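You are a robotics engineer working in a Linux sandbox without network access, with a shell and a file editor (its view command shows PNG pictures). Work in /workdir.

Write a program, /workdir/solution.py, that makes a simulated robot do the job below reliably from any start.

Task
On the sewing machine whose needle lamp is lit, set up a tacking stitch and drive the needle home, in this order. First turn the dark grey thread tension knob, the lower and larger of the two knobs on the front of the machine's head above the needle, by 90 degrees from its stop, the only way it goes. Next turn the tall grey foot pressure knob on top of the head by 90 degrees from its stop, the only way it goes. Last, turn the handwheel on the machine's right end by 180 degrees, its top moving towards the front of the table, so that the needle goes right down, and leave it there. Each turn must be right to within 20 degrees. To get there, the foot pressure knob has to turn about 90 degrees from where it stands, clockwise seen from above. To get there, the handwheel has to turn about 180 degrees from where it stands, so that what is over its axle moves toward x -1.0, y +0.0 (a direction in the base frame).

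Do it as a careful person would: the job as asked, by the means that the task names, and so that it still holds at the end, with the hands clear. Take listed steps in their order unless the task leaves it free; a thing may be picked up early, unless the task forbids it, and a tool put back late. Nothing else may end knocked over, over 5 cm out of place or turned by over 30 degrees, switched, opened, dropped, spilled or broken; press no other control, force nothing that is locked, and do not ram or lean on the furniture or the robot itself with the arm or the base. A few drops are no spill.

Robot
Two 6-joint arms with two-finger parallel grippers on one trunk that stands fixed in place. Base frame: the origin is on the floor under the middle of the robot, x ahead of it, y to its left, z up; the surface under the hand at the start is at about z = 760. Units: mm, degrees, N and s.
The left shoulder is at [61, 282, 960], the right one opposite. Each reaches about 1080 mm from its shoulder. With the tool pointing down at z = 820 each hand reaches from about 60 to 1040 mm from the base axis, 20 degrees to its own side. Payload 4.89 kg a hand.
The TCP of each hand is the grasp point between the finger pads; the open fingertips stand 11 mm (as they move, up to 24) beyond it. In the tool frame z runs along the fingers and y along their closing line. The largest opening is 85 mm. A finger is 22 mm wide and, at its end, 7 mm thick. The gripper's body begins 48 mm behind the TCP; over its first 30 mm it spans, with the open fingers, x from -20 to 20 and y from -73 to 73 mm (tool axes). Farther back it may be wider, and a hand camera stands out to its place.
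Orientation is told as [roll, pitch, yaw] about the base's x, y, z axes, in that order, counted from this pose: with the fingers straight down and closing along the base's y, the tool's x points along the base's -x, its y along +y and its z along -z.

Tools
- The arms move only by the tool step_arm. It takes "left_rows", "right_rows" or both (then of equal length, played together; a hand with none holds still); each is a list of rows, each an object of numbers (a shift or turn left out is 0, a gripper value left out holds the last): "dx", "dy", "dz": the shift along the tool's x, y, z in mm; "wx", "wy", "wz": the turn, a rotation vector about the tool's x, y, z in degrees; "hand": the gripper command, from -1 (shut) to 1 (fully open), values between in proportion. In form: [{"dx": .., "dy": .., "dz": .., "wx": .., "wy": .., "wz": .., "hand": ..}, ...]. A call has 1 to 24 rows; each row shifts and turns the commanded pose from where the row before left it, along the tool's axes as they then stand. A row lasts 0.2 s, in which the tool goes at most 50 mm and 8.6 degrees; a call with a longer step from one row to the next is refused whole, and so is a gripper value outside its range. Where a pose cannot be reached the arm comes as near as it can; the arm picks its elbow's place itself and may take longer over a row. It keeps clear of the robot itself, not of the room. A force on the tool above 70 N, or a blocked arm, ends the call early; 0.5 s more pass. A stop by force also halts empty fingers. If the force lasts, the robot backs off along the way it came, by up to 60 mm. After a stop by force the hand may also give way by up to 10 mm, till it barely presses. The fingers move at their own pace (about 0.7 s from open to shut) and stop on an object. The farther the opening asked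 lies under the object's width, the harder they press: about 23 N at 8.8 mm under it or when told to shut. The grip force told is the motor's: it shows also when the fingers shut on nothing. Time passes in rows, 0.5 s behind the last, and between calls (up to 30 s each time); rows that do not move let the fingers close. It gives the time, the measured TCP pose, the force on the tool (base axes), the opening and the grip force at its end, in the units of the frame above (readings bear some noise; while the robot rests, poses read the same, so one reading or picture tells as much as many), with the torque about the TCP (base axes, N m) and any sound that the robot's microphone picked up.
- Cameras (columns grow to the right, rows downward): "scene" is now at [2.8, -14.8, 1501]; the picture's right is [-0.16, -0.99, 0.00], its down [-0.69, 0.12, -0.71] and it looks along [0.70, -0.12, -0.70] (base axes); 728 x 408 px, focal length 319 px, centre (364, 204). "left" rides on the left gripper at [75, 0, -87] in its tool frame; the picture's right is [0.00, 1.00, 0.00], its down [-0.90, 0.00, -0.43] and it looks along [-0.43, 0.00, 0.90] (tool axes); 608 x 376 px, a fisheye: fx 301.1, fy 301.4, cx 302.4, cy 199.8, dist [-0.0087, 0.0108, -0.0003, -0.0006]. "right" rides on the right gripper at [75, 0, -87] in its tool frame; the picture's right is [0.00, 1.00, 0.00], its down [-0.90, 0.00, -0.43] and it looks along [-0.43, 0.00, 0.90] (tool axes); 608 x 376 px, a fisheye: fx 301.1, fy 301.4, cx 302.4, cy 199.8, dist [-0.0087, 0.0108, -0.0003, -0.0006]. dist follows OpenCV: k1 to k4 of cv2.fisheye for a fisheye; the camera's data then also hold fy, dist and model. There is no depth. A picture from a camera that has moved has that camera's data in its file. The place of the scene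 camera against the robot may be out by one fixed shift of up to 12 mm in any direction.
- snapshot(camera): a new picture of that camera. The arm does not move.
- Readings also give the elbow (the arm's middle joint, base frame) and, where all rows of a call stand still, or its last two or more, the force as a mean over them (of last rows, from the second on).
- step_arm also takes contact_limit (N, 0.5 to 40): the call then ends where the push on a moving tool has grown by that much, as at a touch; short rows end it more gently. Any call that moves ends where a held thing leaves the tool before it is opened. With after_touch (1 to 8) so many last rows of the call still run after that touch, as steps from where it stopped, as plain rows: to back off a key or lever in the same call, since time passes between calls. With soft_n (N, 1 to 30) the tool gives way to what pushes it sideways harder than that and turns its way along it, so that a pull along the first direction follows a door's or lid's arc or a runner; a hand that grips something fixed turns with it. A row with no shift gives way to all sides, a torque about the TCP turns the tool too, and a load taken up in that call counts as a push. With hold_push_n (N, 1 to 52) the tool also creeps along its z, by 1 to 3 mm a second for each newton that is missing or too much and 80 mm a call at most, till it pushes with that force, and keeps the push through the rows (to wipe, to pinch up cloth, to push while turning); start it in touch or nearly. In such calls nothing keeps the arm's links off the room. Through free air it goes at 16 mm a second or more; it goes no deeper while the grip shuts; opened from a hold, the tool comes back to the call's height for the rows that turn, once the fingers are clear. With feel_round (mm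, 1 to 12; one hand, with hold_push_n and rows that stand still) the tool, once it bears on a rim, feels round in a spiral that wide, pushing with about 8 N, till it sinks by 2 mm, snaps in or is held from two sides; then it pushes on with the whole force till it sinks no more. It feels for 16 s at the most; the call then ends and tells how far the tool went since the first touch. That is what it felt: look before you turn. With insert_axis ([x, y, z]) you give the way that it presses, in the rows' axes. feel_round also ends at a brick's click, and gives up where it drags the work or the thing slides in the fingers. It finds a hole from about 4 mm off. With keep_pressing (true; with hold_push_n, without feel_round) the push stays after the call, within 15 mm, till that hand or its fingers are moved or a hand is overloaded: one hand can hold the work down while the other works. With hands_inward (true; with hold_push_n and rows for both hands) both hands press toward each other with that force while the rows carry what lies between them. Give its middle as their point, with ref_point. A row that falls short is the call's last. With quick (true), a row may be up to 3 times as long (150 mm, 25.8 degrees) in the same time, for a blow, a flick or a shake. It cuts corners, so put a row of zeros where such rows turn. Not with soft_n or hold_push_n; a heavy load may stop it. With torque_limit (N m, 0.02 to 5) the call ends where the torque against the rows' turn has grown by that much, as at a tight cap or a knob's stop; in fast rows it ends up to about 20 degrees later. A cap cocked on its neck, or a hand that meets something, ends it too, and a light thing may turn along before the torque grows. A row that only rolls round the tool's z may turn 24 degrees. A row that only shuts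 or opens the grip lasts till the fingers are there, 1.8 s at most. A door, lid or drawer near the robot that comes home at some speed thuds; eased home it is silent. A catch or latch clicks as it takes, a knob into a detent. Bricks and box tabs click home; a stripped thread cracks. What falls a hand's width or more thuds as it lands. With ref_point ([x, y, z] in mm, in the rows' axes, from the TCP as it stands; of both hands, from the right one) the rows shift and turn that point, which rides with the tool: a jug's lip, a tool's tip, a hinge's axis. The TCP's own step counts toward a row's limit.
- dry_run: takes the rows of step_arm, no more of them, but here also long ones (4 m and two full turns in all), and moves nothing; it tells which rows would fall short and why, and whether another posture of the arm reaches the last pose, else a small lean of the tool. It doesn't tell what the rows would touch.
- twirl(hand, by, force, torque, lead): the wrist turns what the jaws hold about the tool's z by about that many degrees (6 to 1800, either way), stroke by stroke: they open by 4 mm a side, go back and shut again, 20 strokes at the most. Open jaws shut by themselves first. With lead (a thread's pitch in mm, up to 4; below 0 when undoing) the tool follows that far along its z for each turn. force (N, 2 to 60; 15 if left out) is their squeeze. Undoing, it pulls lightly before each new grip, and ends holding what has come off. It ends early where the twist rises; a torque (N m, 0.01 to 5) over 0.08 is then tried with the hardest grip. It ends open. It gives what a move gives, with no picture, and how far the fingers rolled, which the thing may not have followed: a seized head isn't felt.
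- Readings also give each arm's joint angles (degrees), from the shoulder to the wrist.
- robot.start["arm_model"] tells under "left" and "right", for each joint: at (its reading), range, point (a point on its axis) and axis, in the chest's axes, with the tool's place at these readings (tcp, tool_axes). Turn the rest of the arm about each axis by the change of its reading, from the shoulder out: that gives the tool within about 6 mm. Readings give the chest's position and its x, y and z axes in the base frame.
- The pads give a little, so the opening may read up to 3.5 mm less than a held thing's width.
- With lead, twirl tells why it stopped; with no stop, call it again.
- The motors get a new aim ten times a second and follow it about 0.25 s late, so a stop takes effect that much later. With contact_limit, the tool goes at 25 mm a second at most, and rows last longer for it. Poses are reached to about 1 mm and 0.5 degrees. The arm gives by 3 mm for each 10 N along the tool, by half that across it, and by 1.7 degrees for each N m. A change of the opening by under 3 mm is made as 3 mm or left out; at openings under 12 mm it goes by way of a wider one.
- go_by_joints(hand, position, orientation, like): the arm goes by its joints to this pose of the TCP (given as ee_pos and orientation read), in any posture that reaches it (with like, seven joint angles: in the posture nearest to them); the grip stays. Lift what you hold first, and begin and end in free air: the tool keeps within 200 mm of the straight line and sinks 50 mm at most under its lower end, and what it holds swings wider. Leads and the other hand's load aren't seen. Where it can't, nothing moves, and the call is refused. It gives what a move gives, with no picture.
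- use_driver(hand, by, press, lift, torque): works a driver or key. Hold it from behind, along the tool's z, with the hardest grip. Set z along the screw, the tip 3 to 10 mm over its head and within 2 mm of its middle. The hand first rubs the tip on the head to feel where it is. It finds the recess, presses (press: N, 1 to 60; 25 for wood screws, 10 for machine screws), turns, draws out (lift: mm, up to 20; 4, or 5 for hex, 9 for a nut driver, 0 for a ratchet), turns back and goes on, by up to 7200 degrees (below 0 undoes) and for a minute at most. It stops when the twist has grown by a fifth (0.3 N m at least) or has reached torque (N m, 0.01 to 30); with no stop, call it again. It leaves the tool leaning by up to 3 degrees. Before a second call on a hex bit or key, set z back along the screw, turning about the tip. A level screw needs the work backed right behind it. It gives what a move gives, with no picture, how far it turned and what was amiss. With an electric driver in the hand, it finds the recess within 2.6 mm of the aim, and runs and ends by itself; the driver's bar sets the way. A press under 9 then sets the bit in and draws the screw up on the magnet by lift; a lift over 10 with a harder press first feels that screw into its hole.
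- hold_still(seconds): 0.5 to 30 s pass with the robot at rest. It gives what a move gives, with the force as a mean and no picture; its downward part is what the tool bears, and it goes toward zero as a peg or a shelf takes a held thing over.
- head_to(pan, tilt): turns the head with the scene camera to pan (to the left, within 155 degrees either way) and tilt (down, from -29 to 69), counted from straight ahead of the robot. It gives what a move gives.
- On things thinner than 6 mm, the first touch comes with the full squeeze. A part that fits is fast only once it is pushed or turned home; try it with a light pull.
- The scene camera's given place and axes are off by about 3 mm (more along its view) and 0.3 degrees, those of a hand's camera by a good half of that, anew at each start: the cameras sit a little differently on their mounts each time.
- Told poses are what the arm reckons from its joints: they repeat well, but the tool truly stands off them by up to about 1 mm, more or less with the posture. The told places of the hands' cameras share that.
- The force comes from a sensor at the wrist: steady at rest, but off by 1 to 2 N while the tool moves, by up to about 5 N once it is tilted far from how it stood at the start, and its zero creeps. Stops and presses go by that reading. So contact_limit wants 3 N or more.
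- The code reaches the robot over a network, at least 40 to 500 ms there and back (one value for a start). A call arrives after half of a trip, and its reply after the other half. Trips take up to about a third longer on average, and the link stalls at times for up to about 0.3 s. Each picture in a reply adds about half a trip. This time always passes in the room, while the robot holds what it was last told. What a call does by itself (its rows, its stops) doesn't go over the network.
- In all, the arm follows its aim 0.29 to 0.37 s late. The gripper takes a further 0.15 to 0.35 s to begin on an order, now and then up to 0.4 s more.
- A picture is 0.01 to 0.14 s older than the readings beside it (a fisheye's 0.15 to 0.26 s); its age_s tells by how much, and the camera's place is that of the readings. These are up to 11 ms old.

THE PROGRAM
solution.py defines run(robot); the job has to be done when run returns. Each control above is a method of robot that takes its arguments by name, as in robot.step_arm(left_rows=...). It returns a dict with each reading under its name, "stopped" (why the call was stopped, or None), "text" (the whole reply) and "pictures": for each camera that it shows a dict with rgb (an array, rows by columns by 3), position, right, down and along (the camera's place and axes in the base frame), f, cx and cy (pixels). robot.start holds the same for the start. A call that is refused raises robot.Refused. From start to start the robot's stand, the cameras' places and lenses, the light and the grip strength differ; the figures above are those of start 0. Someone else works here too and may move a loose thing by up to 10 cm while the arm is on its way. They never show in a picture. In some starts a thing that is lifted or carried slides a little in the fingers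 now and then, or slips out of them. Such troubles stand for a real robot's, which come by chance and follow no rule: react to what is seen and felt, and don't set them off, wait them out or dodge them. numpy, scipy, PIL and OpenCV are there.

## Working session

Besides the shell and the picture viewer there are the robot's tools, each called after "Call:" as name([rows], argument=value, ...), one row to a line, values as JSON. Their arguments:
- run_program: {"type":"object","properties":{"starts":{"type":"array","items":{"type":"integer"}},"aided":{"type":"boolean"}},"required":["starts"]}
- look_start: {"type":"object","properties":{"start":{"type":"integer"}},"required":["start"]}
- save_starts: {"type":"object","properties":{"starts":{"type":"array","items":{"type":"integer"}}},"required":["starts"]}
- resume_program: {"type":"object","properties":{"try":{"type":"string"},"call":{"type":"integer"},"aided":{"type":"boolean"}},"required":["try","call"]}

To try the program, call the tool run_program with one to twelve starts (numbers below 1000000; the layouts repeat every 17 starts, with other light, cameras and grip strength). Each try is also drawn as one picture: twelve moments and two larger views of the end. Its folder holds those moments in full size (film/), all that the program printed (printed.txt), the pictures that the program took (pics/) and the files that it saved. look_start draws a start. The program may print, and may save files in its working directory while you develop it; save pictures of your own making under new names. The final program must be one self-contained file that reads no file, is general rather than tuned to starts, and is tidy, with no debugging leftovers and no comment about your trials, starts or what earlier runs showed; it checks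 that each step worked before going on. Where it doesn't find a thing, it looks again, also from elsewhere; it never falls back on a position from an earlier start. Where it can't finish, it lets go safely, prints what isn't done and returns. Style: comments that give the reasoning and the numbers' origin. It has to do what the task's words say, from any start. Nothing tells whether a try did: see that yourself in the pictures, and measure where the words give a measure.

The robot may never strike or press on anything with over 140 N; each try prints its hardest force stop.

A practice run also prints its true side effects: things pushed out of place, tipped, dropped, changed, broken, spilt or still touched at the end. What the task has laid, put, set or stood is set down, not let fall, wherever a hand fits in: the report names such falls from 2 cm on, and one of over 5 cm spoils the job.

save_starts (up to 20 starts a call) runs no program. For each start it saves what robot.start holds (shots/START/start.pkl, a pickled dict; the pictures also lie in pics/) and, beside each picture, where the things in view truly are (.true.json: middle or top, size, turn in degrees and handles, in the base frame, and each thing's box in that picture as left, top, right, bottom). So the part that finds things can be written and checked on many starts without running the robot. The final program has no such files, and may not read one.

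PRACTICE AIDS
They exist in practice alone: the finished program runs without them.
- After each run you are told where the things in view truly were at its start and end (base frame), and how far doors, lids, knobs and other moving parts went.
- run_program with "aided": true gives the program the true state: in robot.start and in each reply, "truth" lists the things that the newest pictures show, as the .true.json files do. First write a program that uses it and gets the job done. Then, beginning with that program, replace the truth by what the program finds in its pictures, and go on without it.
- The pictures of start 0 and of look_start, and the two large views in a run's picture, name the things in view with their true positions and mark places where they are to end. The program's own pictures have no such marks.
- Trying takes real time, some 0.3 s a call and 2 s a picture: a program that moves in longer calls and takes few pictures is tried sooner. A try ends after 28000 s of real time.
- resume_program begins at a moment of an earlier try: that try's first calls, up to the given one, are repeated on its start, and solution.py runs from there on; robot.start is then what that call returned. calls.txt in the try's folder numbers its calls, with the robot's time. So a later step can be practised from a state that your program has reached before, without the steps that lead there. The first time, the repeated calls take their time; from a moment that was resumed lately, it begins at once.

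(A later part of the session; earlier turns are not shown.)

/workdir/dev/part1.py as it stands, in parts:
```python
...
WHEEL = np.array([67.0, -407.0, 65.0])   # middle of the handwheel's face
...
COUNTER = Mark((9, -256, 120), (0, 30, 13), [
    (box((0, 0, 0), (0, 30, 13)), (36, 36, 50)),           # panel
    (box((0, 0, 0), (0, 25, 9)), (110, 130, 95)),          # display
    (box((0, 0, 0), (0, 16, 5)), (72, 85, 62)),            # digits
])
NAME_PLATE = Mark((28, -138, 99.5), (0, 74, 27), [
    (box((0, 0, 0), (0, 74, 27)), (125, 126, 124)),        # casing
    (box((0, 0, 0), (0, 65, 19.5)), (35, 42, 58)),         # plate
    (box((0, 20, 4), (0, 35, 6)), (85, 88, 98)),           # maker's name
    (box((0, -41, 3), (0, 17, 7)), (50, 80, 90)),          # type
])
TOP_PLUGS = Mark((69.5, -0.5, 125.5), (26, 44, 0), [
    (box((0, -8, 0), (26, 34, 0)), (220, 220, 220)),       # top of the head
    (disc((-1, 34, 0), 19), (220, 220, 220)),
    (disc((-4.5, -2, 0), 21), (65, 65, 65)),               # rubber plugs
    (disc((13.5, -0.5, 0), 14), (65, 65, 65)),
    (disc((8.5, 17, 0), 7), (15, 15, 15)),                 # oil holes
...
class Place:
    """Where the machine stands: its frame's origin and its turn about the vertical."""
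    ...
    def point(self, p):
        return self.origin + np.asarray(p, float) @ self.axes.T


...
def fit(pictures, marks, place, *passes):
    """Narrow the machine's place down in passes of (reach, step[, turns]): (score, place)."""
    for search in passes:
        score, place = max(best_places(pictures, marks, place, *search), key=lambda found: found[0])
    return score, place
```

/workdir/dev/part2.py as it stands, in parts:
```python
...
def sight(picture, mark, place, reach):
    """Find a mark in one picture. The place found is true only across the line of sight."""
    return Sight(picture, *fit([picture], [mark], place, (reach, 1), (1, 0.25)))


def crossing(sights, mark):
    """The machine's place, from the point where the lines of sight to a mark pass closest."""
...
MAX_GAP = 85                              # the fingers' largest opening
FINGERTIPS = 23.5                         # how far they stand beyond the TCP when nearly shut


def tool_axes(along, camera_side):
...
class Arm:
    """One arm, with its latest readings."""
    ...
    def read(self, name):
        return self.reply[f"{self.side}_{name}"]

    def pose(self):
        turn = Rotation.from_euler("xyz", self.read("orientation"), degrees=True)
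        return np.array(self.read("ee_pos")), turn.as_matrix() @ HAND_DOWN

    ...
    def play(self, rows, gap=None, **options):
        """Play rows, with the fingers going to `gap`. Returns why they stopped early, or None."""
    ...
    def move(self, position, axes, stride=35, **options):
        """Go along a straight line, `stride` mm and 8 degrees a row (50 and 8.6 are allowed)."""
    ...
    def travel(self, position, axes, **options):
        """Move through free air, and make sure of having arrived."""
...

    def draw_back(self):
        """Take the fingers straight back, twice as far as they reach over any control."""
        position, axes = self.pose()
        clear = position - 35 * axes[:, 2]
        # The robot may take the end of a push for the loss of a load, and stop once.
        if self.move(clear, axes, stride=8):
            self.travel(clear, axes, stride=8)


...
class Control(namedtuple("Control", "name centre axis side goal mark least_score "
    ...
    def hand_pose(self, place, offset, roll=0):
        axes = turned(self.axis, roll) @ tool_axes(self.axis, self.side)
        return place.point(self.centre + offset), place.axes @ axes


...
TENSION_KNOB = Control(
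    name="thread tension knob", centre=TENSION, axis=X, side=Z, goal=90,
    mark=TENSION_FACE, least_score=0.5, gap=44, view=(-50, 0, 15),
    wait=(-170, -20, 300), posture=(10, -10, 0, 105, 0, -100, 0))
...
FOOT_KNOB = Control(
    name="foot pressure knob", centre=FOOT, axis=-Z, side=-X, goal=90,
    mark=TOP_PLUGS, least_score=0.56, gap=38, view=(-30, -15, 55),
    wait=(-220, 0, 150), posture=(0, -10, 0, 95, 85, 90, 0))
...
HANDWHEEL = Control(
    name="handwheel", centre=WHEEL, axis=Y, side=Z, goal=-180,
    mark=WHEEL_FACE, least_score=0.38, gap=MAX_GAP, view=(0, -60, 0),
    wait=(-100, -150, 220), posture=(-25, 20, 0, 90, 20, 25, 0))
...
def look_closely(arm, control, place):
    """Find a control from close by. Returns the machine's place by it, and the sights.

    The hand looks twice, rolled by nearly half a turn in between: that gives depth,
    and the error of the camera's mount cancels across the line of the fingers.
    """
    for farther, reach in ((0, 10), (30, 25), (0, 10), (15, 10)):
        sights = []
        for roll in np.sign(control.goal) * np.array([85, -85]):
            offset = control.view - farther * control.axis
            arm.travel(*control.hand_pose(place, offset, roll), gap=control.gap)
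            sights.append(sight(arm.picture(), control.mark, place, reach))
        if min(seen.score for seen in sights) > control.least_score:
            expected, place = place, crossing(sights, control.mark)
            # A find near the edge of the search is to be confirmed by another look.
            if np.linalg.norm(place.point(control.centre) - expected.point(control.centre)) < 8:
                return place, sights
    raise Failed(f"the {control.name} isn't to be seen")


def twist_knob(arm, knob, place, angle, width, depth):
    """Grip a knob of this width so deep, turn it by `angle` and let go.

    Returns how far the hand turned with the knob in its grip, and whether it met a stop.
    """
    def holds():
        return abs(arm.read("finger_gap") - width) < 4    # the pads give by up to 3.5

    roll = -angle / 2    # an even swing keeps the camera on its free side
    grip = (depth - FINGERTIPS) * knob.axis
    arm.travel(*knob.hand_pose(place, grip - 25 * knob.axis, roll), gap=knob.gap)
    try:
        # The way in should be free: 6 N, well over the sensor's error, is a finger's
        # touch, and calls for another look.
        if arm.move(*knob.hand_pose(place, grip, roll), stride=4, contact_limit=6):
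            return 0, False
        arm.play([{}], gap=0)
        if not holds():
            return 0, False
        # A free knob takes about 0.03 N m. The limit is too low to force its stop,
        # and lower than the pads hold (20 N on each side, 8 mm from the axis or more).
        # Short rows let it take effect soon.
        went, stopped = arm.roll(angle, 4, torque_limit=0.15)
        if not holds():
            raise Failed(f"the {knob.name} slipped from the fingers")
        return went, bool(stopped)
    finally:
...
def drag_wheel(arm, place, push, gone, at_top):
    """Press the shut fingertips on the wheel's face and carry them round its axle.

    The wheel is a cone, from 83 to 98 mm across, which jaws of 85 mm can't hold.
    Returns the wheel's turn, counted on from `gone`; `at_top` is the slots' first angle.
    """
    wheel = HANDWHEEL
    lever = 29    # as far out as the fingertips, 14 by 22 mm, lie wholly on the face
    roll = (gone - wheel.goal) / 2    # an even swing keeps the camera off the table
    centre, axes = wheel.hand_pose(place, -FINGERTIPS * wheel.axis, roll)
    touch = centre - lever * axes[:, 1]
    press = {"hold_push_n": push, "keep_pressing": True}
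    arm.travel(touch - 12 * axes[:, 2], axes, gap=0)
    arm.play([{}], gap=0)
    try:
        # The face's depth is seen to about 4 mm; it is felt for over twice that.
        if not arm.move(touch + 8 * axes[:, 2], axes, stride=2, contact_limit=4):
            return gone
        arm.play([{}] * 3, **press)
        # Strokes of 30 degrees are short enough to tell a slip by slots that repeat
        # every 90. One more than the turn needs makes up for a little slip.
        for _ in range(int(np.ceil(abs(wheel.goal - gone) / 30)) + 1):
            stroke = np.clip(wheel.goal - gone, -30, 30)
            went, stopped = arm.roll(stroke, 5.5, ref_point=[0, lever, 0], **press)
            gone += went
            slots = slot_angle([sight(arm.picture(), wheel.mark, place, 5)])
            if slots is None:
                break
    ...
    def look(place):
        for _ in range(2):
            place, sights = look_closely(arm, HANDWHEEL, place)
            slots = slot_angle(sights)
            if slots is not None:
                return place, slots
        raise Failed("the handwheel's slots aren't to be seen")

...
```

Call:
run_program(starts=[87,61,114,115,116,117,118,119,120,121])

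```text
start 87: the program ran to its end; ended at 150 s after 69 calls; force stops 0; side effects: none; picture: runs/018_start87/film.png
truly, at the start (base frame, mm): thread tension knob middle [656.0, 253.0, 845.0], turned to 0.0 degrees (shut 0.0, open 180.0); foot pressure knob middle [736.0, 288.0, 997.0], turned to 0.0 degrees (shut 0.0, open 180.0); handwheel middle [715.0, -142.0, 910.0], turned to 0.0 degrees (shut 0.0, open 360.0)
truly, at the end (base frame, mm): thread tension knob middle [656.0, 253.0, 845.0], turned to 90.5 degrees (shut 0.0, open 180.0); foot pressure knob middle [736.0, 288.0, 997.0], turned to 90.4 degrees (shut 0.0, open 180.0); handwheel middle [715.0, -142.0, 910.0], turned to 180.2 degrees (shut 0.0, open 360.0); pre-tension knob middle [661.0, 214.0, 948.0], turned to 90.0 degrees (shut 0.0, open 180.0); power switch middle [651.0, -58.0, 936.0], turned to 14.0 degrees (shut -14.0, open 14.0); bobbin winder latch middle [719.0, -30.0, 993.0], turned to 0.0 degrees (shut 0.0, open 26.0); winder spindle middle [715.0, 0.0, 985.0], turned to 0.0 degrees (shut 0.0, open 360.0); sew button middle [651.0, 5.0, 936.0], slid to -0.0 (shut 0.0, open 3.0); feather trim middle [638.0, -320.0, 761.0], its own corners [[620.0, -191.0, 761.0], [620.0, -449.0, 761.0], [650.0, -451.0, 761.0], [650.0, -189.0, 761.0]], 100% lying open; thread cone middle [940.0, -115.0, 1077.0], turned -90.0 degrees; stitch length dial middle [653.0, -30.0, 858.0], turned to 0.0 degrees (shut -90.0, open 90.0); reverse lever middle [631.0, -50.0, 816.0], turned to -0.0 degrees (shut 0.0, open 24.0); bobbin middle [824.0, -254.0, 768.0], turned -90.0 degrees; bobbin tray middle [810.0, -220.0, 767.0], turned -90.0 degrees; feather trim middle [631.0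, 281.0, 762.0], its own corners [[506.0, 266.0, 761.0], [751.0, 270.0, 763.0], [747.0, 298.0, 762.0], [508.0, 296.0, 761.0]], 100% lying open; lint brush middle [830.0, -393.0, 765.0], turned -82.0 degrees
truly, parts that move: thread tension knob turns from 0 (shut) to 180 (open) degrees: 0 at the start, 0 to 90.5 on the way, 90.5 at the end; foot pressure knob turns from 0 (shut) to 180 (open) degrees: 0 at the start, 0 to 90.4 on the way, 90.4 at the end; handwheel turns from 0 (shut) to 360 (open) degrees: 0 at the start, 0 to 180.2 on the way, 180.2 at the end; power switch turns from -14 (shut) to 14 (open) degrees: 14 at the start, 14 to 14 on the way, 14 at the end; bobbin winder latch turns from 0 (shut) to 26 (open) degrees: 0 at the start, 0 to 0 on the way, 0 at the end; winder spindle turns from 0 (shut) to 360 (open) degrees: 0 at the start, 0 to 0 on the way, 0 at the end; sew button slides from 0 (shut) to 3 (open) mm: -0 at the start, -0 to -0 on the way, -0 at the end; stitch length dial turns from -90 (shut) to 90 (open) degrees: 0 at the start, 0 to 0 on the way, 0 at the end
The thread tension knob is turned by 89 degrees.
The foot pressure knob is turned by 90 degrees.
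The handwheel is turned by 180 degrees.

start 61: the program ran to its end; ended at 152 s after 65 calls; force stops 0; side effects: none; picture: runs/018_start61/film.png
truly, at the start (base frame, mm): thread tension knob middle [556.0, 253.0, 845.0], turned to 0.0 degrees (shut 0.0, open 180.0); foot pressure knob middle [636.0, 288.0, 997.0], turned to 0.0 degrees (shut 0.0, open 180.0); handwheel middle [615.0, -142.0, 910.0], turned to 0.0 degrees (shut 0.0, open 360.0); pre-tension knob middle [561.0, 214.0, 948.0], turned to 90.0 degrees (shut 0.0, open 180.0); bobbin winder latch middle [619.0, -30.0, 993.0], turned to 0.0 degrees (shut 0.0, open 26.0); power switch middle [551.0, -58.0, 936.0], turned to 14.0 degrees (shut -14.0, open 14.0); winder spindle middle [615.0, 0.0, 985.0], turned to 0.0 degrees (shut 0.0, open 360.0); sew button middle [551.0, 5.0, 936.0], slid to -0.0 (shut 0.0, open 3.0)
truly, at the end (base frame, mm): thread tension knob middle [556.0, 253.0, 845.0], turned to 89.9 degrees (shut 0.0, open 180.0); foot pressure knob middle [636.0, 288.0, 997.0], turned to 90.3 degrees (shut 0.0, open 180.0); handwheel middle [615.0, -142.0, 910.0], turned to 174.8 degrees (shut 0.0, open 360.0); pre-tension knob middle [561.0, 214.0, 948.0], turned to 90.0 degrees (shut 0.0, open 180.0); power switch middle [551.0, -58.0, 936.0], turned to 14.0 degrees (shut -14.0, open 14.0); bobbin winder latch middle [619.0, -30.0, 993.0], turned to 0.0 degrees (shut 0.0, open 26.0); winder spindle middle [615.0, 0.0, 985.0], turned to 0.0 degrees (shut 0.0, open 360.0); sew button middle [551.0, 5.0, 936.0], slid to -0.0 (shut 0.0, open 3.0); feather trim middle [538.0, -320.0, 761.0], its own corners [[520.0, -191.0, 761.0], [520.0, -449.0, 761.0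], [550.0, -451.0, 761.0], [550.0, -189.0, 761.0]], 100% lying open; thread cone middle [840.0, -115.0, 1077.0], turned -90.0 degrees; stitch length dial middle [553.0, -30.0, 858.0], turned to 0.0 degrees (shut -90.0, open 90.0); reverse lever middle [531.0, -50.0, 816.0], turned to -0.0 degrees (shut 0.0, open 24.0); empty bobbin middle [694.0, -220.0, 768.0], turned -90.0 degrees; empty bobbin middle [694.0, -186.0, 768.0], turned -90.0 degrees; bobbin middle [724.0, -254.0, 768.0], turned -90.0 degrees; bobbin tray middle [710.0, -220.0, 767.0], turned -90.0 degrees
truly, parts that move: thread tension knob turns from 0 (shut) to 180 (open) degrees: 0 at the start, 0 to 89.9 on the way, 89.9 at the end; foot pressure knob turns from 0 (shut) to 180 (open) degrees: 0 at the start, 0 to 90.3 on the way, 90.3 at the end; handwheel turns from 0 (shut) to 360 (open) degrees: 0 at the start, 0 to 174.8 on the way, 174.8 at the end; pre-tension knob turns from 0 (shut) to 180 (open) degrees: 90 at the start, 90 to 90 on the way, 90 at the end; bobbin winder latch turns from 0 (shut) to 26 (open) degrees: 0 at the start, 0 to 0 on the way, 0 at the end; power switch turns from -14 (shut) to 14 (open) degrees: 14 at the start, 14 to 14 on the way, 14 at the end; winder spindle turns from 0 (shut) to 360 (open) degrees: 0 at the start, 0 to 0 on the way, 0 at the end; sew button slides from 0 (shut) to 3 (open) mm: -0 at the start, -0 to -0 on the way, -0 at the end
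The thread tension knob is turned by 89 degrees.
The foot pressure knob is turned by 90 degrees.
The handwheel is turned by 175 degrees.

start 114: the program ran to its end; ended at 171 s after 71 calls; force stops 0; side effects: none; picture: runs/018_start114/film.png
truly, at the start (base frame, mm): thread tension knob middle [656.0, 253.0, 845.0], turned to 0.0 degrees (shut 0.0, open 180.0); foot pressure knob middle [736.0, 288.0, 997.0], turned to 0.0 degrees (shut 0.0, open 180.0); handwheel middle [715.0, -142.0, 910.0], turned to 0.0 degrees (shut 0.0, open 360.0)
truly, at the end (base frame, mm): thread tension knob middle [656.0, 253.0, 845.0], turned to 90.1 degrees (shut 0.0, open 180.0); foot pressure knob middle [736.0, 288.0, 997.0], turned to 90.4 degrees (shut 0.0, open 180.0); handwheel middle [715.0, -142.0, 910.0], turned to 175.5 degrees (shut 0.0, open 360.0); pre-tension knob middle [661.0, 214.0, 948.0], turned to 90.0 degrees (shut 0.0, open 180.0); power switch middle [651.0, -58.0, 936.0], turned to 14.0 degrees (shut -14.0, open 14.0); bobbin winder latch middle [719.0, -31.0, 993.0], turned to 0.0 degrees (shut 0.0, open 26.0); winder spindle middle [715.0, 0.0, 985.0], turned to 0.0 degrees (shut 0.0, open 360.0); sew button middle [651.0, 5.0, 936.0], slid to -0.0 (shut 0.0, open 3.0); feather trim middle [638.0, -320.0, 761.0], its own corners [[620.0, -191.0, 761.0], [620.0, -449.0, 761.0], [650.0, -451.0, 761.0], [650.0, -189.0, 761.0]], 100% lying open; thread cone middle [940.0, -115.0, 1077.0], turned -90.0 degrees; stitch length dial middle [653.0, -30.0, 858.0], turned to 0.0 degrees (shut -90.0, open 90.0); reverse lever middle [631.0, -50.0, 816.0], turned to -0.0 degrees (shut 0.0, open 24.0); bobbin middle [824.0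, -254.0, 768.0], turned -90.0 degrees; bobbin tray middle [810.0, -220.0, 767.0], turned -90.0 degrees; feather trim middle [631.0, 281.0, 762.0], its own corners [[506.0, 266.0, 761.0], [751.0, 269.0, 763.0], [747.0, 298.0, 762.0], [508.0, 296.0, 761.0]], 100% lying open; lint brush middle [830.0, -393.0, 765.0], turned -82.0 degrees
truly, parts that move: thread tension knob turns from 0 (shut) to 180 (open) degrees: 0 at the start, 0 to 90.1 on the way, 90.1 at the end; foot pressure knob turns from 0 (shut) to 180 (open) degrees: 0 at the start, 0 to 90.4 on the way, 90.4 at the end; handwheel turns from 0 (shut) to 360 (open) degrees: 0 at the start, -0.1 to 175.5 on the way, 175.5 at the end; power switch turns from -14 (shut) to 14 (open) degrees: 14 at the start, 14 to 14 on the way, 14 at the end; bobbin winder latch turns from 0 (shut) to 26 (open) degrees: 0 at the start, 0 to 0 on the way, 0 at the end; winder spindle turns from 0 (shut) to 360 (open) degrees: 0 at the start, 0 to 0 on the way, 0 at the end; sew button slides from 0 (shut) to 3 (open) mm: -0 at the start, -0 to -0 on the way, -0 at the end; stitch length dial turns from -90 (shut) to 90 (open) degrees: 0 at the start, 0 to 0 on the way, 0 at the end
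The thread tension knob is turned by 87 degrees.
The foot pressure knob is turned by 90 degrees.
The handwheel is turned by 176 degrees.

start 115: the program ran to its end; ended at 149 s after 65 calls; force stops 0; side effects: none; picture: runs/018_start115/film.png
truly, at the start (base frame, mm): thread tension knob middle [556.0, 253.0, 845.0], turned to 0.0 degrees (shut 0.0, open 180.0); foot pressure knob middle [636.0, 288.0, 997.0], turned to 0.0 degrees (shut 0.0, open 180.0); handwheel middle [615.0, -142.0, 910.0], turned to 0.0 degrees (shut 0.0, open 360.0); bobbin winder latch middle [619.0, -30.0, 993.0], turned to 0.0 degrees (shut 0.0, open 26.0); power switch middle [551.0, -58.0, 936.0], turned to 14.0 degrees (shut -14.0, open 14.0); winder spindle middle [615.0, 0.0, 985.0], turned to 0.0 degrees (shut 0.0, open 360.0); sew button middle [551.0, 5.0, 936.0], slid to -0.0 (shut 0.0, open 3.0); stitch length dial middle [553.0, -30.0, 858.0], turned to 0.0 degrees (shut -90.0, open 90.0); pre-tension knob middle [561.0, 214.0, 948.0], turned to 90.0 degrees (shut 0.0, open 180.0)
truly, at the end (base frame, mm): thread tension knob middle [556.0, 253.0, 845.0], turned to 90.0 degrees (shut 0.0, open 180.0); foot pressure knob middle [636.0, 288.0, 997.0], turned to 89.7 degrees (shut 0.0, open 180.0); handwheel middle [615.0, -142.0, 910.0], turned to 178.5 degrees (shut 0.0, open 360.0); pre-tension knob middle [561.0, 214.0, 948.0], turned to 90.0 degrees (shut 0.0, open 180.0); power switch middle [551.0, -58.0, 936.0], turned to 14.0 degrees (shut -14.0, open 14.0); bobbin winder latch middle [619.0, -30.0, 993.0], turned to 0.0 degrees (shut 0.0, open 26.0); winder spindle middle [615.0, 0.0, 985.0], turned to 0.0 degrees (shut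 0.0, open 360.0); sew button middle [551.0, 5.0, 936.0], slid to -0.0 (shut 0.0, open 3.0); feather trim middle [538.0, -320.0, 761.0], its own corners [[520.0, -191.0, 761.0], [520.0, -449.0, 761.0], [550.0, -451.0, 761.0], [550.0, -189.0, 761.0]], 100% lying open; thread cone middle [840.0, -115.0, 1077.0], turned -90.0 degrees; stitch length dial middle [553.0, -30.0, 858.0], turned to 0.0 degrees (shut -90.0, open 90.0); reverse lever middle [531.0, -50.0, 816.0], turned to -0.0 degrees (shut 0.0, open 24.0); empty bobbin middle [694.0, -220.0, 768.0], turned -90.0 degrees; bobbin middle [724.0, -254.0, 768.0], turned -90.0 degrees; bobbin tray middle [710.0, -220.0, 767.0], turned -90.0 degrees; feather trim middle [531.0, 281.0, 762.0], its own corners [[406.0, 266.0, 761.0], [651.0, 270.0, 763.0], [647.0, 298.0, 762.0], [408.0, 296.0, 761.0]], 100% lying open
truly, parts that move: thread tension knob turns from 0 (shut) to 180 (open) degrees: 0 at the start, 0 to 90 on the way, 90 at the end; foot pressure knob turns from 0 (shut) to 180 (open) degrees: 0 at the start, 0 to 89.7 on the way, 89.7 at the end; handwheel turns from 0 (shut) to 360 (open) degrees: 0 at the start, 0 to 178.5 on the way, 178.5 at the end; bobbin winder latch turns from 0 (shut) to 26 (open) degrees: 0 at the start, 0 to 0 on the way, 0 at the end; power switch turns from -14 (shut) to 14 (open) degrees: 14 at the start, 14 to 14 on the way, 14 at the end; winder spindle turns from 0 (shut) to 360 (open) degrees: 0 at the start, 0 to 0 on the way, 0 at the end; sew button slides from 0 (shut) to 3 (open) mm: -0 at the start, -0 to -0 on the way, -0 at the end; stitch length dial turns from -90 (shut) to 90 (open) degrees: 0 at the start, 0 to 0 on the way, 0 at the end
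The thread tension knob is turned by 90 degrees.
The foot pressure knob is turned by 90 degrees.
The handwheel is turned by 179 degrees.

start 116: the program ran to its end; ended at 141 s after 65 calls; force stops 0; side effects: none; picture: runs/018_start116/film.png
truly, at the start (base frame, mm): thread tension knob middle [656.0, 253.0, 845.0], turned to 0.0 degrees (shut 0.0, open 180.0); foot pressure knob middle [736.0, 288.0, 997.0], turned to 0.0 degrees (shut 0.0, open 180.0); handwheel middle [715.0, -142.0, 910.0], turned to 0.0 degrees (shut 0.0, open 360.0)
truly, at the end (base frame, mm): thread tension knob middle [656.0, 253.0, 845.0], turned to 90.0 degrees (shut 0.0, open 180.0); foot pressure knob middle [736.0, 288.0, 997.0], turned to 90.1 degrees (shut 0.0, open 180.0); handwheel middle [715.0, -142.0, 910.0], turned to 179.5 degrees (shut 0.0, open 360.0); pre-tension knob middle [661.0, 214.0, 948.0], turned to 90.0 degrees (shut 0.0, open 180.0); power switch middle [651.0, -58.0, 936.0], turned to 14.0 degrees (shut -14.0, open 14.0); bobbin winder latch middle [719.0, -31.0, 993.0], turned to 0.0 degrees (shut 0.0, open 26.0); winder spindle middle [715.0, 0.0, 985.0], turned to 0.0 degrees (shut 0.0, open 360.0); sew button middle [651.0, 5.0, 936.0], slid to -0.0 (shut 0.0, open 3.0); feather trim middle [638.0, -320.0, 761.0], its own corners [[620.0, -191.0, 761.0], [620.0, -449.0, 761.0], [650.0, -451.0, 761.0], [650.0, -189.0, 761.0]], 100% lying open; thread cone middle [940.0, -115.0, 1077.0], turned -90.0 degrees; stitch length dial middle [653.0, -30.0, 858.0], turned to 0.0 degrees (shut -90.0, open 90.0); reverse lever middle [631.0, -50.0, 816.0], turned to -0.0 degrees (shut 0.0, open 24.0); bobbin middle [824.0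, -254.0, 768.0], turned -90.0 degrees; bobbin tray middle [810.0, -220.0, 767.0], turned -90.0 degrees; feather trim middle [631.0, 281.0, 762.0], its own corners [[506.0, 266.0, 761.0], [751.0, 269.0, 763.0], [747.0, 298.0, 762.0], [508.0, 296.0, 761.0]], 100% lying open; lint brush middle [830.0, -393.0, 765.0], turned -82.0 degrees
truly, parts that move: thread tension knob turns from 0 (shut) to 180 (open) degrees: 0 at the start, 0 to 90 on the way, 90 at the end; foot pressure knob turns from 0 (shut) to 180 (open) degrees: 0 at the start, 0 to 90.1 on the way, 90.1 at the end; handwheel turns from 0 (shut) to 360 (open) degrees: 0 at the start, 0 to 179.5 on the way, 179.5 at the end; power switch turns from -14 (shut) to 14 (open) degrees: 14 at the start, 14 to 14 on the way, 14 at the end; bobbin winder latch turns from 0 (shut) to 26 (open) degrees: 0 at the start, 0 to 0 on the way, 0 at the end; winder spindle turns from 0 (shut) to 360 (open) degrees: 0 at the start, 0 to 0 on the way, 0 at the end; sew button slides from 0 (shut) to 3 (open) mm: -0 at the start, -0 to -0 on the way, -0 at the end; stitch length dial turns from -90 (shut) to 90 (open) degrees: 0 at the start, 0 to 0 on the way, 0 at the end
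The thread tension knob is turned by 89 degrees.
The foot pressure knob is turned by 90 degrees.
The handwheel is turned by 180 degrees.

start 117: the program ran to its end; ended at 134 s after 65 calls; force stops 0; side effects: none; picture: runs/018_start117/film.png
truly, at the start (base frame, mm): thread tension knob middle [656.0, 253.0, 845.0], turned to 0.0 degrees (shut 0.0, open 180.0); foot pressure knob middle [736.0, 288.0, 997.0], turned to 0.0 degrees (shut 0.0, open 180.0); handwheel middle [715.0, -142.0, 910.0], turned to 0.0 degrees (shut 0.0, open 360.0); pre-tension knob middle [661.0, 214.0, 948.0], turned to 90.0 degrees (shut 0.0, open 180.0); power switch middle [651.0, -58.0, 936.0], turned to 14.0 degrees (shut -14.0, open 14.0); sew button middle [651.0, 5.0, 936.0], slid to -0.0 (shut 0.0, open 3.0); bobbin winder latch middle [719.0, -31.0, 993.0], turned to 0.0 degrees (shut 0.0, open 26.0); winder spindle middle [715.0, 0.0, 985.0], turned to 0.0 degrees (shut 0.0, open 360.0)
truly, at the end (base frame, mm): thread tension knob middle [656.0, 253.0, 845.0], turned to 89.7 degrees (shut 0.0, open 180.0); foot pressure knob middle [736.0, 288.0, 997.0], turned to 89.9 degrees (shut 0.0, open 180.0); handwheel middle [715.0, -142.0, 910.0], turned to 176.8 degrees (shut 0.0, open 360.0); pre-tension knob middle [661.0, 214.0, 948.0], turned to 90.0 degrees (shut 0.0, open 180.0); power switch middle [651.0, -58.0, 936.0], turned to 14.0 degrees (shut -14.0, open 14.0); bobbin winder latch middle [719.0, -31.0, 993.0], turned to 0.0 degrees (shut 0.0, open 26.0); winder spindle middle [715.0, 0.0, 985.0], turned to 0.0 degrees (shut 0.0, open 360.0); sew button middle [651.0, 5.0, 936.0], slid to -0.0 (shut 0.0, open 3.0); feather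 trim middle [638.0, -320.0, 761.0], its own corners [[620.0, -191.0, 761.0], [620.0, -449.0, 761.0], [650.0, -451.0, 761.0], [650.0, -189.0, 761.0]], 100% lying open; thread cone middle [940.0, -115.0, 1077.0], turned -90.0 degrees; stitch length dial middle [653.0, -30.0, 858.0], turned to 0.0 degrees (shut -90.0, open 90.0); reverse lever middle [631.0, -50.0, 816.0], turned to -0.0 degrees (shut 0.0, open 24.0); empty bobbin middle [794.0, -220.0, 768.0], turned -90.0 degrees; empty bobbin middle [794.0, -186.0, 768.0], turned -90.0 degrees; bobbin middle [824.0, -254.0, 768.0], turned -90.0 degrees; bobbin tray middle [810.0, -220.0, 767.0], turned -90.0 degrees
truly, parts that move: thread tension knob turns from 0 (shut) to 180 (open) degrees: 0 at the start, 0 to 89.7 on the way, 89.7 at the end; foot pressure knob turns from 0 (shut) to 180 (open) degrees: 0 at the start, 0 to 90.1 on the way, 89.9 at the end; handwheel turns from 0 (shut) to 360 (open) degrees: 0 at the start, -0.1 to 176.8 on the way, 176.8 at the end; pre-tension knob turns from 0 (shut) to 180 (open) degrees: 90 at the start, 90 to 90 on the way, 90 at the end; power switch turns from -14 (shut) to 14 (open) degrees: 14 at the start, 14 to 14 on the way, 14 at the end; sew button slides from 0 (shut) to 3 (open) mm: -0 at the start, -0 to -0 on the way, -0 at the end; bobbin winder latch turns from 0 (shut) to 26 (open) degrees: 0 at the start, 0 to 0 on the way, 0 at the end; winder spindle turns from 0 (shut) to 360 (open) degrees: 0 at the start, 0 to 0 on the way, 0 at the end
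The thread tension knob is turned by 89 degrees.
The foot pressure knob is turned by 90 degrees.
The handwheel is turned by 177 degrees.

start 118: the program ran to its end; ended at 134 s after 65 calls; force stops 0; side effects: none; picture: runs/018_start118/film.png
truly, at the start (base frame, mm): thread tension knob middle [656.0, 253.0, 845.0], turned to 0.0 degrees (shut 0.0, open 180.0); foot pressure knob middle [736.0, 288.0, 997.0], turned to 0.0 degrees (shut 0.0, open 180.0); handwheel middle [715.0, -142.0, 910.0], turned to 0.0 degrees (shut 0.0, open 360.0); power switch middle [651.0, -58.0, 936.0], turned to 14.0 degrees (shut -14.0, open 14.0); sew button middle [651.0, 5.0, 936.0], slid to -0.0 (shut 0.0, open 3.0); bobbin winder latch middle [719.0, -31.0, 993.0], turned to 0.0 degrees (shut 0.0, open 26.0); winder spindle middle [715.0, 0.0, 985.0], turned to 0.0 degrees (shut 0.0, open 360.0)
truly, at the end (base frame, mm): thread tension knob middle [656.0, 253.0, 845.0], turned to 89.7 degrees (shut 0.0, open 180.0); foot pressure knob middle [736.0, 288.0, 997.0], turned to 90.1 degrees (shut 0.0, open 180.0); handwheel middle [715.0, -142.0, 910.0], turned to 179.0 degrees (shut 0.0, open 360.0); pre-tension knob middle [661.0, 214.0, 948.0], turned to 90.0 degrees (shut 0.0, open 180.0); power switch middle [651.0, -58.0, 936.0], turned to 14.0 degrees (shut -14.0, open 14.0); bobbin winder latch middle [719.0, -31.0, 993.0], turned to 0.0 degrees (shut 0.0, open 26.0); winder spindle middle [715.0, 0.0, 985.0], turned to 0.0 degrees (shut 0.0, open 360.0); sew button middle [651.0, 5.0, 936.0], slid to -0.0 (shut 0.0, open 3.0); feather trim middle [638.0, -320.0, 761.0], its own corners [[620.0, -191.0, 761.0], [620.0, -449.0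, 761.0], [650.0, -451.0, 761.0], [650.0, -189.0, 761.0]], 100% lying open; thread cone middle [940.0, -115.0, 1077.0], turned -90.0 degrees; stitch length dial middle [653.0, -30.0, 858.0], turned to 0.0 degrees (shut -90.0, open 90.0); reverse lever middle [631.0, -50.0, 816.0], turned to -0.0 degrees (shut 0.0, open 24.0); empty bobbin middle [794.0, -220.0, 768.0], turned -90.0 degrees; empty bobbin middle [794.0, -186.0, 768.0], turned -90.0 degrees; bobbin middle [824.0, -254.0, 768.0], turned -90.0 degrees; bobbin tray middle [810.0, -220.0, 767.0], turned -90.0 degrees
truly, parts that move: thread tension knob turns from 0 (shut) to 180 (open) degrees: 0 at the start, 0 to 89.7 on the way, 89.7 at the end; foot pressure knob turns from 0 (shut) to 180 (open) degrees: 0 at the start, 0 to 90.1 on the way, 90.1 at the end; handwheel turns from 0 (shut) to 360 (open) degrees: 0 at the start, -0.1 to 179 on the way, 179 at the end; power switch turns from -14 (shut) to 14 (open) degrees: 14 at the start, 14 to 14 on the way, 14 at the end; sew button slides from 0 (shut) to 3 (open) mm: -0 at the start, -0 to -0 on the way, -0 at the end; bobbin winder latch turns from 0 (shut) to 26 (open) degrees: 0 at the start, 0 to 0 on the way, 0 at the end; winder spindle turns from 0 (shut) to 360 (open) degrees: 0 at the start, 0 to 0 on the way, 0 at the end; stitch length dial turns from -90 (shut) to 90 (open) degrees: 0 at the start, 0 to 0 on the way, 0 at the end
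The thread tension knob is turned by 89 degrees.
The foot pressure knob is turned by 90 degrees.
The handwheel is turned by 179 degrees.

start 119: the program ran to its end; ended at 145 s after 65 calls; force stops 0; side effects: none; picture: runs/018_start119/film.png
truly, at the start (base frame, mm): thread tension knob middle [656.0, 253.0, 845.0], turned to 0.0 degrees (shut 0.0, open 180.0); foot pressure knob middle [736.0, 288.0, 997.0], turned to 0.0 degrees (shut 0.0, open 180.0); handwheel middle [715.0, -142.0, 910.0], turned to 0.0 degrees (shut 0.0, open 360.0)
truly, at the end (base frame, mm): thread tension knob middle [656.0, 253.0, 845.0], turned to 89.7 degrees (shut 0.0, open 180.0); foot pressure knob middle [736.0, 288.0, 997.0], turned to 90.0 degrees (shut 0.0, open 180.0); handwheel middle [715.0, -142.0, 910.0], turned to 177.8 degrees (shut 0.0, open 360.0); pre-tension knob middle [661.0, 214.0, 948.0], turned to 90.0 degrees (shut 0.0, open 180.0); power switch middle [651.0, -58.0, 936.0], turned to 14.0 degrees (shut -14.0, open 14.0); bobbin winder latch middle [719.0, -30.0, 993.0], turned to 0.0 degrees (shut 0.0, open 26.0); winder spindle middle [715.0, 0.0, 985.0], turned to 0.0 degrees (shut 0.0, open 360.0); sew button middle [651.0, 5.0, 936.0], slid to -0.0 (shut 0.0, open 3.0); feather trim middle [638.0, -320.0, 761.0], its own corners [[620.0, -191.0, 761.0], [620.0, -449.0, 761.0], [650.0, -451.0, 761.0], [650.0, -189.0, 761.0]], 100% lying open; thread cone middle [940.0, -115.0, 1077.0], turned -90.0 degrees; stitch length dial middle [653.0, -30.0, 858.0], turned to 0.0 degrees (shut -90.0, open 90.0); reverse lever middle [631.0, -50.0, 816.0], turned to -0.0 degrees (shut 0.0, open 24.0); bobbin middle [824.0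, -254.0, 768.0], turned -90.0 degrees; bobbin tray middle [810.0, -220.0, 767.0], turned -90.0 degrees; feather trim middle [631.0, 281.0, 762.0], its own corners [[506.0, 266.0, 761.0], [751.0, 270.0, 763.0], [747.0, 298.0, 762.0], [508.0, 296.0, 761.0]], 100% lying open; lint brush middle [830.0, -393.0, 765.0], turned -82.0 degrees
truly, parts that move: thread tension knob turns from 0 (shut) to 180 (open) degrees: 0 at the start, 0 to 89.7 on the way, 89.7 at the end; foot pressure knob turns from 0 (shut) to 180 (open) degrees: 0 at the start, 0 to 90 on the way, 90 at the end; handwheel turns from 0 (shut) to 360 (open) degrees: 0 at the start, 0 to 177.8 on the way, 177.8 at the end; power switch turns from -14 (shut) to 14 (open) degrees: 14 at the start, 14 to 14 on the way, 14 at the end; bobbin winder latch turns from 0 (shut) to 26 (open) degrees: 0 at the start, 0 to 0 on the way, 0 at the end; winder spindle turns from 0 (shut) to 360 (open) degrees: 0 at the start, 0 to 0 on the way, 0 at the end; sew button slides from 0 (shut) to 3 (open) mm: -0 at the start, -0 to -0 on the way, -0 at the end; stitch length dial turns from -90 (shut) to 90 (open) degrees: 0 at the start, 0 to 0 on the way, 0 at the end
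The thread tension knob is turned by 89 degrees.
The foot pressure knob is turned by 90 degrees.
The handwheel is turned by 178 degrees.

start 120: the program ran to its end; ended at 158 s after 69 calls; force stops 0; side effects: none; picture: runs/018_start120/film.png
truly, at the start (base frame, mm): thread tension knob middle [556.0, 253.0, 845.0], turned to 0.0 degrees (shut 0.0, open 180.0); foot pressure knob middle [636.0, 288.0, 997.0], turned to 0.0 degrees (shut 0.0, open 180.0); handwheel middle [615.0, -142.0, 910.0], turned to 0.0 degrees (shut 0.0, open 360.0); power switch middle [551.0, -58.0, 936.0], turned to 14.0 degrees (shut -14.0, open 14.0); bobbin winder latch middle [619.0, -30.0, 993.0], turned to 0.0 degrees (shut 0.0, open 26.0); winder spindle middle [615.0, 0.0, 985.0], turned to 0.0 degrees (shut 0.0, open 360.0); sew button middle [551.0, 5.0, 936.0], slid to -0.0 (shut 0.0, open 3.0); pre-tension knob middle [561.0, 214.0, 948.0], turned to 90.0 degrees (shut 0.0, open 180.0); stitch length dial middle [553.0, -30.0, 858.0], turned to 0.0 degrees (shut -90.0, open 90.0)
truly, at the end (base frame, mm): thread tension knob middle [556.0, 253.0, 845.0], turned to 90.1 degrees (shut 0.0, open 180.0); foot pressure knob middle [636.0, 288.0, 997.0], turned to 90.2 degrees (shut 0.0, open 180.0); handwheel middle [615.0, -142.0, 910.0], turned to 179.5 degrees (shut 0.0, open 360.0); pre-tension knob middle [561.0, 214.0, 948.0], turned to 90.0 degrees (shut 0.0, open 180.0); power switch middle [551.0, -58.0, 936.0], turned to 14.0 degrees (shut -14.0, open 14.0); bobbin winder latch middle [619.0, -30.0, 993.0], turned to 0.0 degrees (shut 0.0, open 26.0); winder spindle middle [615.0, 0.0, 985.0], turned to 0.0 degrees (shut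 0.0, open 360.0); sew button middle [551.0, 5.0, 936.0], slid to -0.0 (shut 0.0, open 3.0); feather trim middle [538.0, -320.0, 761.0], its own corners [[520.0, -191.0, 761.0], [520.0, -449.0, 761.0], [550.0, -451.0, 761.0], [550.0, -189.0, 761.0]], 100% lying open; thread cone middle [840.0, -115.0, 1077.0], turned -90.0 degrees; stitch length dial middle [553.0, -30.0, 858.0], turned to 0.0 degrees (shut -90.0, open 90.0); reverse lever middle [531.0, -50.0, 816.0], turned to -0.0 degrees (shut 0.0, open 24.0); bobbin middle [724.0, -254.0, 768.0], turned -90.0 degrees; bobbin tray middle [710.0, -220.0, 767.0], turned -90.0 degrees; feather trim middle [531.0, 281.0, 762.0], its own corners [[406.0, 266.0, 761.0], [651.0, 270.0, 763.0], [647.0, 298.0, 762.0], [408.0, 296.0, 761.0]], 100% lying open; lint brush middle [730.0, -393.0, 765.0], turned -82.0 degrees
truly, parts that move: thread tension knob turns from 0 (shut) to 180 (open) degrees: 0 at the start, 0 to 90.1 on the way, 90.1 at the end; foot pressure knob turns from 0 (shut) to 180 (open) degrees: 0 at the start, 0 to 90.2 on the way, 90.2 at the end; handwheel turns from 0 (shut) to 360 (open) degrees: 0 at the start, 0 to 179.5 on the way, 179.5 at the end; power switch turns from -14 (shut) to 14 (open) degrees: 14 at the start, 14 to 14 on the way, 14 at the end; bobbin winder latch turns from 0 (shut) to 26 (open) degrees: 0 at the start, 0 to 0 on the way, 0 at the end; winder spindle turns from 0 (shut) to 360 (open) degrees: 0 at the start, 0 to 0 on the way, 0 at the end; sew button slides from 0 (shut) to 3 (open) mm: -0 at the start, -0 to -0 on the way, -0 at the end; pre-tension knob turns from 0 (shut) to 180 (open) degrees: 90 at the start, 90 to 90 on the way, 90 at the end
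The thread tension knob is turned by 89 degrees.
The foot pressure knob is turned by 90 degrees.
The handwheel is turned by 180 degrees.

start 121: the program ran to its end; ended at 139 s after 65 calls; force stops 0; side effects: none; picture: runs/018_start121/film.png
truly, at the start (base frame, mm): thread tension knob middle [656.0, 253.0, 845.0], turned to 0.0 degrees (shut 0.0, open 180.0); foot pressure knob middle [736.0, 288.0, 997.0], turned to 0.0 degrees (shut 0.0, open 180.0); handwheel middle [715.0, -142.0, 910.0], turned to 0.0 degrees (shut 0.0, open 360.0)
truly, at the end (base frame, mm): thread tension knob middle [656.0, 253.0, 845.0], turned to 89.6 degrees (shut 0.0, open 180.0); foot pressure knob middle [736.0, 288.0, 997.0], turned to 89.9 degrees (shut 0.0, open 180.0); handwheel middle [715.0, -142.0, 910.0], turned to 178.1 degrees (shut 0.0, open 360.0); pre-tension knob middle [661.0, 214.0, 948.0], turned to 90.0 degrees (shut 0.0, open 180.0); power switch middle [651.0, -58.0, 936.0], turned to 14.0 degrees (shut -14.0, open 14.0); bobbin winder latch middle [719.0, -31.0, 993.0], turned to 0.0 degrees (shut 0.0, open 26.0); winder spindle middle [715.0, 0.0, 985.0], turned to 0.0 degrees (shut 0.0, open 360.0); sew button middle [651.0, 5.0, 936.0], slid to -0.0 (shut 0.0, open 3.0); feather trim middle [638.0, -320.0, 761.0], its own corners [[620.0, -191.0, 761.0], [620.0, -449.0, 761.0], [650.0, -451.0, 761.0], [650.0, -189.0, 761.0]], 100% lying open; thread cone middle [940.0, -115.0, 1077.0], turned -90.0 degrees; stitch length dial middle [653.0, -30.0, 858.0], turned to 0.0 degrees (shut -90.0, open 90.0); reverse lever middle [631.0, -50.0, 816.0], turned to -0.0 degrees (shut 0.0, open 24.0); bobbin middle [824.0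, -254.0, 768.0], turned -90.0 degrees; bobbin tray middle [810.0, -220.0, 767.0], turned -90.0 degrees; feather trim middle [631.0, 281.0, 762.0], its own corners [[506.0, 266.0, 761.0], [751.0, 269.0, 763.0], [747.0, 298.0, 762.0], [508.0, 296.0, 761.0]], 100% lying open; lint brush middle [830.0, -393.0, 765.0], turned -82.0 degrees
truly, parts that move: thread tension knob turns from 0 (shut) to 180 (open) degrees: 0 at the start, 0 to 89.6 on the way, 89.6 at the end; foot pressure knob turns from 0 (shut) to 180 (open) degrees: 0 at the start, 0 to 89.9 on the way, 89.9 at the end; handwheel turns from 0 (shut) to 360 (open) degrees: 0 at the start, -0.1 to 178.1 on the way, 178.1 at the end; power switch turns from -14 (shut) to 14 (open) degrees: 14 at the start, 14 to 14 on the way, 14 at the end; bobbin winder latch turns from 0 (shut) to 26 (open) degrees: 0 at the start, 0 to 0 on the way, 0 at the end; winder spindle turns from 0 (shut) to 360 (open) degrees: 0 at the start, 0 to 0 on the way, 0 at the end; sew button slides from 0 (shut) to 3 (open) mm: -0 at the start, -0 to -0 on the way, -0 at the end; stitch length dial turns from -90 (shut) to 90 (open) degrees: 0 at the start, 0 to 0 on the way, 0 at the end
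The thread tension knob is turned by 89 degrees.
The foot pressure knob is turned by 90 degrees.
The handwheel is turned by 178 degrees.
```

```bash
cd /workdir && cat > t7.py <<'EOF'
import sys,json,glob,cv2,numpy as np
exec(open('dev/part1.py').read()); exec(open('dev/part2.py').read())
np.set_printoptions(suppress=True,precision=1,linewidth=160)
def load(f):
    j=json.load(open(f[:-4]+'.json')); j=j.get('camera',j) if isinstance(j.get('camera'),dict) else j
    p={k:(np.array(v) if isinstance(v,list) else v) for k,v in j.items()}
    p['rgb']=cv2.imread(f)[:,:,::-1]; return p
for d in sys.argv[1:]:
    k=int(d.split('start')[1]); T=np.array([548 if k%17 in (1,4,7,10,13) else 648,253,845.]); true=Place(T,0)
    fs=[f for f in sorted(glob.glob(d+'/pics/*.png')) if '/000_' not in f]
    P=[load(f) for f in fs]
    sc,pl=fit(P[:2],[COUNTER,NAME_PLATE,TOP_PLUGS],true,(12,3,range(-3,4,3)),(4,1,np.arange(-2,2.1,0.5)))
    out=f'{d} survey {sc:.2f} {pl.origin-T} {pl.yaw} |'
    i=2
    while i<len(P):
        p=P[i]
        c=HANDWHEEL if 'right' in fs[i] else FOOT_KNOB if p['position'][2]>1100 else TENSION_KNOB
        if c is HANDWHEEL and (true.point(WHEEL)-p['position'])[1]<125: out+='.'; i+=1; continue
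        s=[sight(q,c.mark,true,8) for q in P[i:i+2]]
        out+=f' {c.name[0]}{s[0].score:.2f}/{s[1].score:.2f}{crossing(s,c.mark).origin-T}'; i+=2
    print(out)
EOF
python t7.py runs/018_*
```

```text
runs/018_start114 survey 0.81 [3.3 1.6 3. ] -1.0 | t0.75/0.73[ 5.8  0.2 -0.4] t0.71/0.67[ 5.5  0.3 -0.4] f0.84/0.90[ 0.1 -0.4 -8.6] f0.86/0.90[ 0.2 -0.4 -8.8] h0.63/0.62[-1.2  0.6  0.4]....... h0.61/0.62[-1.4  0.1  0.2]
runs/018_start115 survey 0.81 [-1. -1.  2.] 0.0 | t0.72/0.70[-0.4 -0.1  1.3] t0.71/0.73[-0.5  0.1  1.3] f0.84/0.89[0.1 0.3 1.2] h0.60/0.61[0.6 0.2 0.1]...... h0.59/0.61[0.6 0.2 0.2]
runs/018_start116 survey 0.83 [2.2 1.3 1. ] -0.5 | t0.77/0.74[ 3.4 -0.2 -0.2] t0.72/0.69[ 3.4  0.1 -0.2] f0.84/0.89[-0.9 -0.4 -5.1] h0.64/0.63[0.7 2.  0.5]...... h0.62/0.63[0.5 2.  0.3]
runs/018_start117 survey 0.79 [0.1 3.3 1. ] -0.5 | t0.73/0.74[ 0.1  0.5 -0.4] t0.73/0.71[-0.2  1.  -0.6] f0.84/0.90[-0.4  0.3 -2. ] h0.63/0.62[-1.  -3.4  0.5]...... h0.62/0.63[-1.1 -3.4  0.5]
runs/018_start118 survey 0.81 [2.1 3.3 1. ] -0.5 | t0.78/0.69[ 2.9  0.4 -0.5] t0.73/0.66[ 2.7  0.5 -0.7] f0.85/0.89[-0.5 -0.  -4.7] h0.62/0.61[1.1 3.1 0.5]...... h0.60/0.61[0.8 4.2 0.5]
runs/018_start119 survey 0.83 [-1.9  1.3  2. ] -0.5 | t0.73/0.73[-3.3  0.5  0.2] t0.74/0.76[-3.6  0.9  0.4] f0.85/0.88[-0.5  1.2  3.2] h0.64/0.62[-0.  -2.2  0.2]...... h0.62/0.63[ 0.2 -1.8  0.5]
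runs/018_start120 survey 0.82 [-2.8  2.3  1. ] -0.5 | t0.71/0.74[-4.1 -0.1  0.1] t0.72/0.69[-3.7  0.2  0.1] f0.83/0.89[-0.8  0.5  2.5] h0.61/0.62[ 1.2 -1.   0.2] h0.60/0.61[ 1.  -0.6  0.6]...... h0.60/0.62[ 1.3 -1.3  0.3]
runs/018_start121 survey 0.78 [ 0.1 -0.7  2. ] -0.5 | t0.75/0.75[ 0.8 -0.9  0.1] t0.72/0.72[ 0.6 -0.8  0.2] f0.85/0.90[ 0.4 -0.5 -2.4] h0.64/0.63[ 1.7 -4.1  0.5]...... h0.62/0.63[ 1.7 -4.1  0.2]
runs/018_start61 survey 0.83 [ 2.2  1.3 -1. ] -0.5 | t0.80/0.78[-1.2  0.5  0.2] t0.74/0.68[-1.6  0.6  0.4] f0.84/0.90[0.3 1.3 2. ] h0.62/0.62[-1.4 -0.1 -0.2]...... h0.62/0.63[-1.8  0.   0.2]
runs/018_start87 survey 0.82 [1.2 1.3 3. ] -0.5 | t0.75/0.76[ 4.2 -0.4 -1.5] t0.73/0.69[ 3.8 -0.1 -1. ] f0.84/0.89[-0.  -0.9 -8.2] f0.85/0.89[-0.1 -0.7 -8.6] h0.64/0.64[0.1 7.1 0.6]...... h0.63/0.64[0.2 6.6 0.5]
```

```bash
cd /workdir && cp solution.py dev/solution_v018.py && python - <<'EOF'
s=open('dev/part2.py').read()
def rep(a,b):
    global s
    assert s.count(a)==1,a
    s=s.replace(a,b)
rep('''    def draw_back(self):
        """Take the fingers straight back, twice as far as they reach over any control."""
        position, axes = self.pose()
        clear = position - 35 * axes[:, 2]
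''','''    def draw_back(self, distance=35):
        """Take the fingers straight back; 35 mm is twice as far as they reach over any control."""
        position, axes = self.pose()
        clear = position - distance * axes[:, 2]
''')
rep('''def twist_knob(arm, knob, place, angle, width, depth):
''','''def feel_for(arm, face, axes):
    """Set the shut fingertips lightly on a face that was seen at this point.

    A camera that sits 2 mm off on its mount sees the depth about 5 mm off, so the
    fingers feel through more than three times that to either side. Returns the TCP's
    place at the touch; or None, with the fingers drawn back.
    """
    ahead = axes[:, 2]
    expected = face - FINGERTIPS * ahead
    arm.travel(expected - 18 * ahead, axes, gap=0)
    arm.play([{}], gap=0)
    if arm.move(expected + 18 * ahead, axes, stride=2, contact_limit=TOUCH):
        return expected + ahead * (ahead @ (arm.pose()[0] - expected))
    arm.draw_back()
    return None


def twist_knob(arm, knob, place, angle, width, depth):
''')
rep('''    roll = -angle / 2    # an even swing keeps the camera on its free side
    grip = (depth - FINGERTIPS) * knob.axis
    arm.travel(*knob.hand_pose(place, grip - 25 * knob.axis, roll), gap=knob.gap)
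    try:
        # The way in should be free: 6 N, well over the sensor's error, is a finger's
        # touch, and calls for another look.
        if arm.move(*knob.hand_pose(place, grip, roll), stride=4, contact_limit=6):
            return 0, False
''','''    roll = -angle / 2    # an even swing keeps the camera on its free side
    face, axes = knob.hand_pose(place, 0, roll)
    touch = feel_for(arm, face, axes)
    if touch is None:
        return 0, False
    try:
        arm.draw_back(8)    # the fingers are not to rub the face as they open
        arm.play([{}], gap=knob.gap)
        if arm.move(touch + depth * axes[:, 2], axes, stride=4, contact_limit=TOUCH):
            return 0, False    # the way in should be free: another look is needed
''')
rep('''    centre, axes = wheel.hand_pose(place, -FINGERTIPS * wheel.axis, roll)
    touch = centre - lever * axes[:, 1]
    press = {"hold_push_n": push, "keep_pressing": True}
    arm.travel(touch - 12 * axes[:, 2], axes, gap=0)
    arm.play([{}], gap=0)
    try:
        # The face's depth is seen to about 4 mm; it is felt for over twice that.
        if not arm.move(touch + 8 * axes[:, 2], axes, stride=2, contact_limit=4):
            return gone
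        arm.play([{}] * 3, **press)
''','''    centre, axes = wheel.hand_pose(place, 0, roll)
    if feel_for(arm, centre - lever * axes[:, 1], axes) is None:
        return gone
    press = {"hold_push_n": push, "keep_pressing": True}
    try:
        arm.play([{}] * 3, **press)
''')
rep('''FINGERTIPS = 23.5                         # how far they stand beyond the TCP when nearly shut
''','''FINGERTIPS = 23.5                         # how far they stand beyond the TCP when nearly shut
TOUCH = 5                                 # a force well over the moving sensor's error of 2 N
''')
rep('''    and the error of the camera's mount cancels across the line of the fingers.''','''    and the error of the camera's mount cancels across the line of the fingers.''')
open('dev/part2.py','w').write(s)
EOF
cat > dev/tail.py <<'EOF'


# ---- development only
np.set_printoptions(suppress=True, precision=1, linewidth=160)
_ff=feel_for
def feel_for(arm,face,axes):
    t=_ff(arm,face,axes); print('  seen',face,'felt',None if t is None else t+FINGERTIPS*axes[:,2],arm.read('wrist_force'),str(arm.reply['stopped'])[:130]); return t
_play=Arm.play
def _p(self,rows,gap=None,**o):
    r=_play(self,rows,gap,**o)
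    if (r and len(rows)<15) or 'torque_limit' in o: print('     play',self.reply['time'],len(rows),gap,list(o.values()),str(r)[:90],*[self.read(k) for k in ('ee_pos','wrist_force','finger_gap','finger_force')])
    return r
Arm.play=_p
EOF
cat dev/part1.py dev/part2.py dev/tail.py > solution.py
```

```text
(no output)
```

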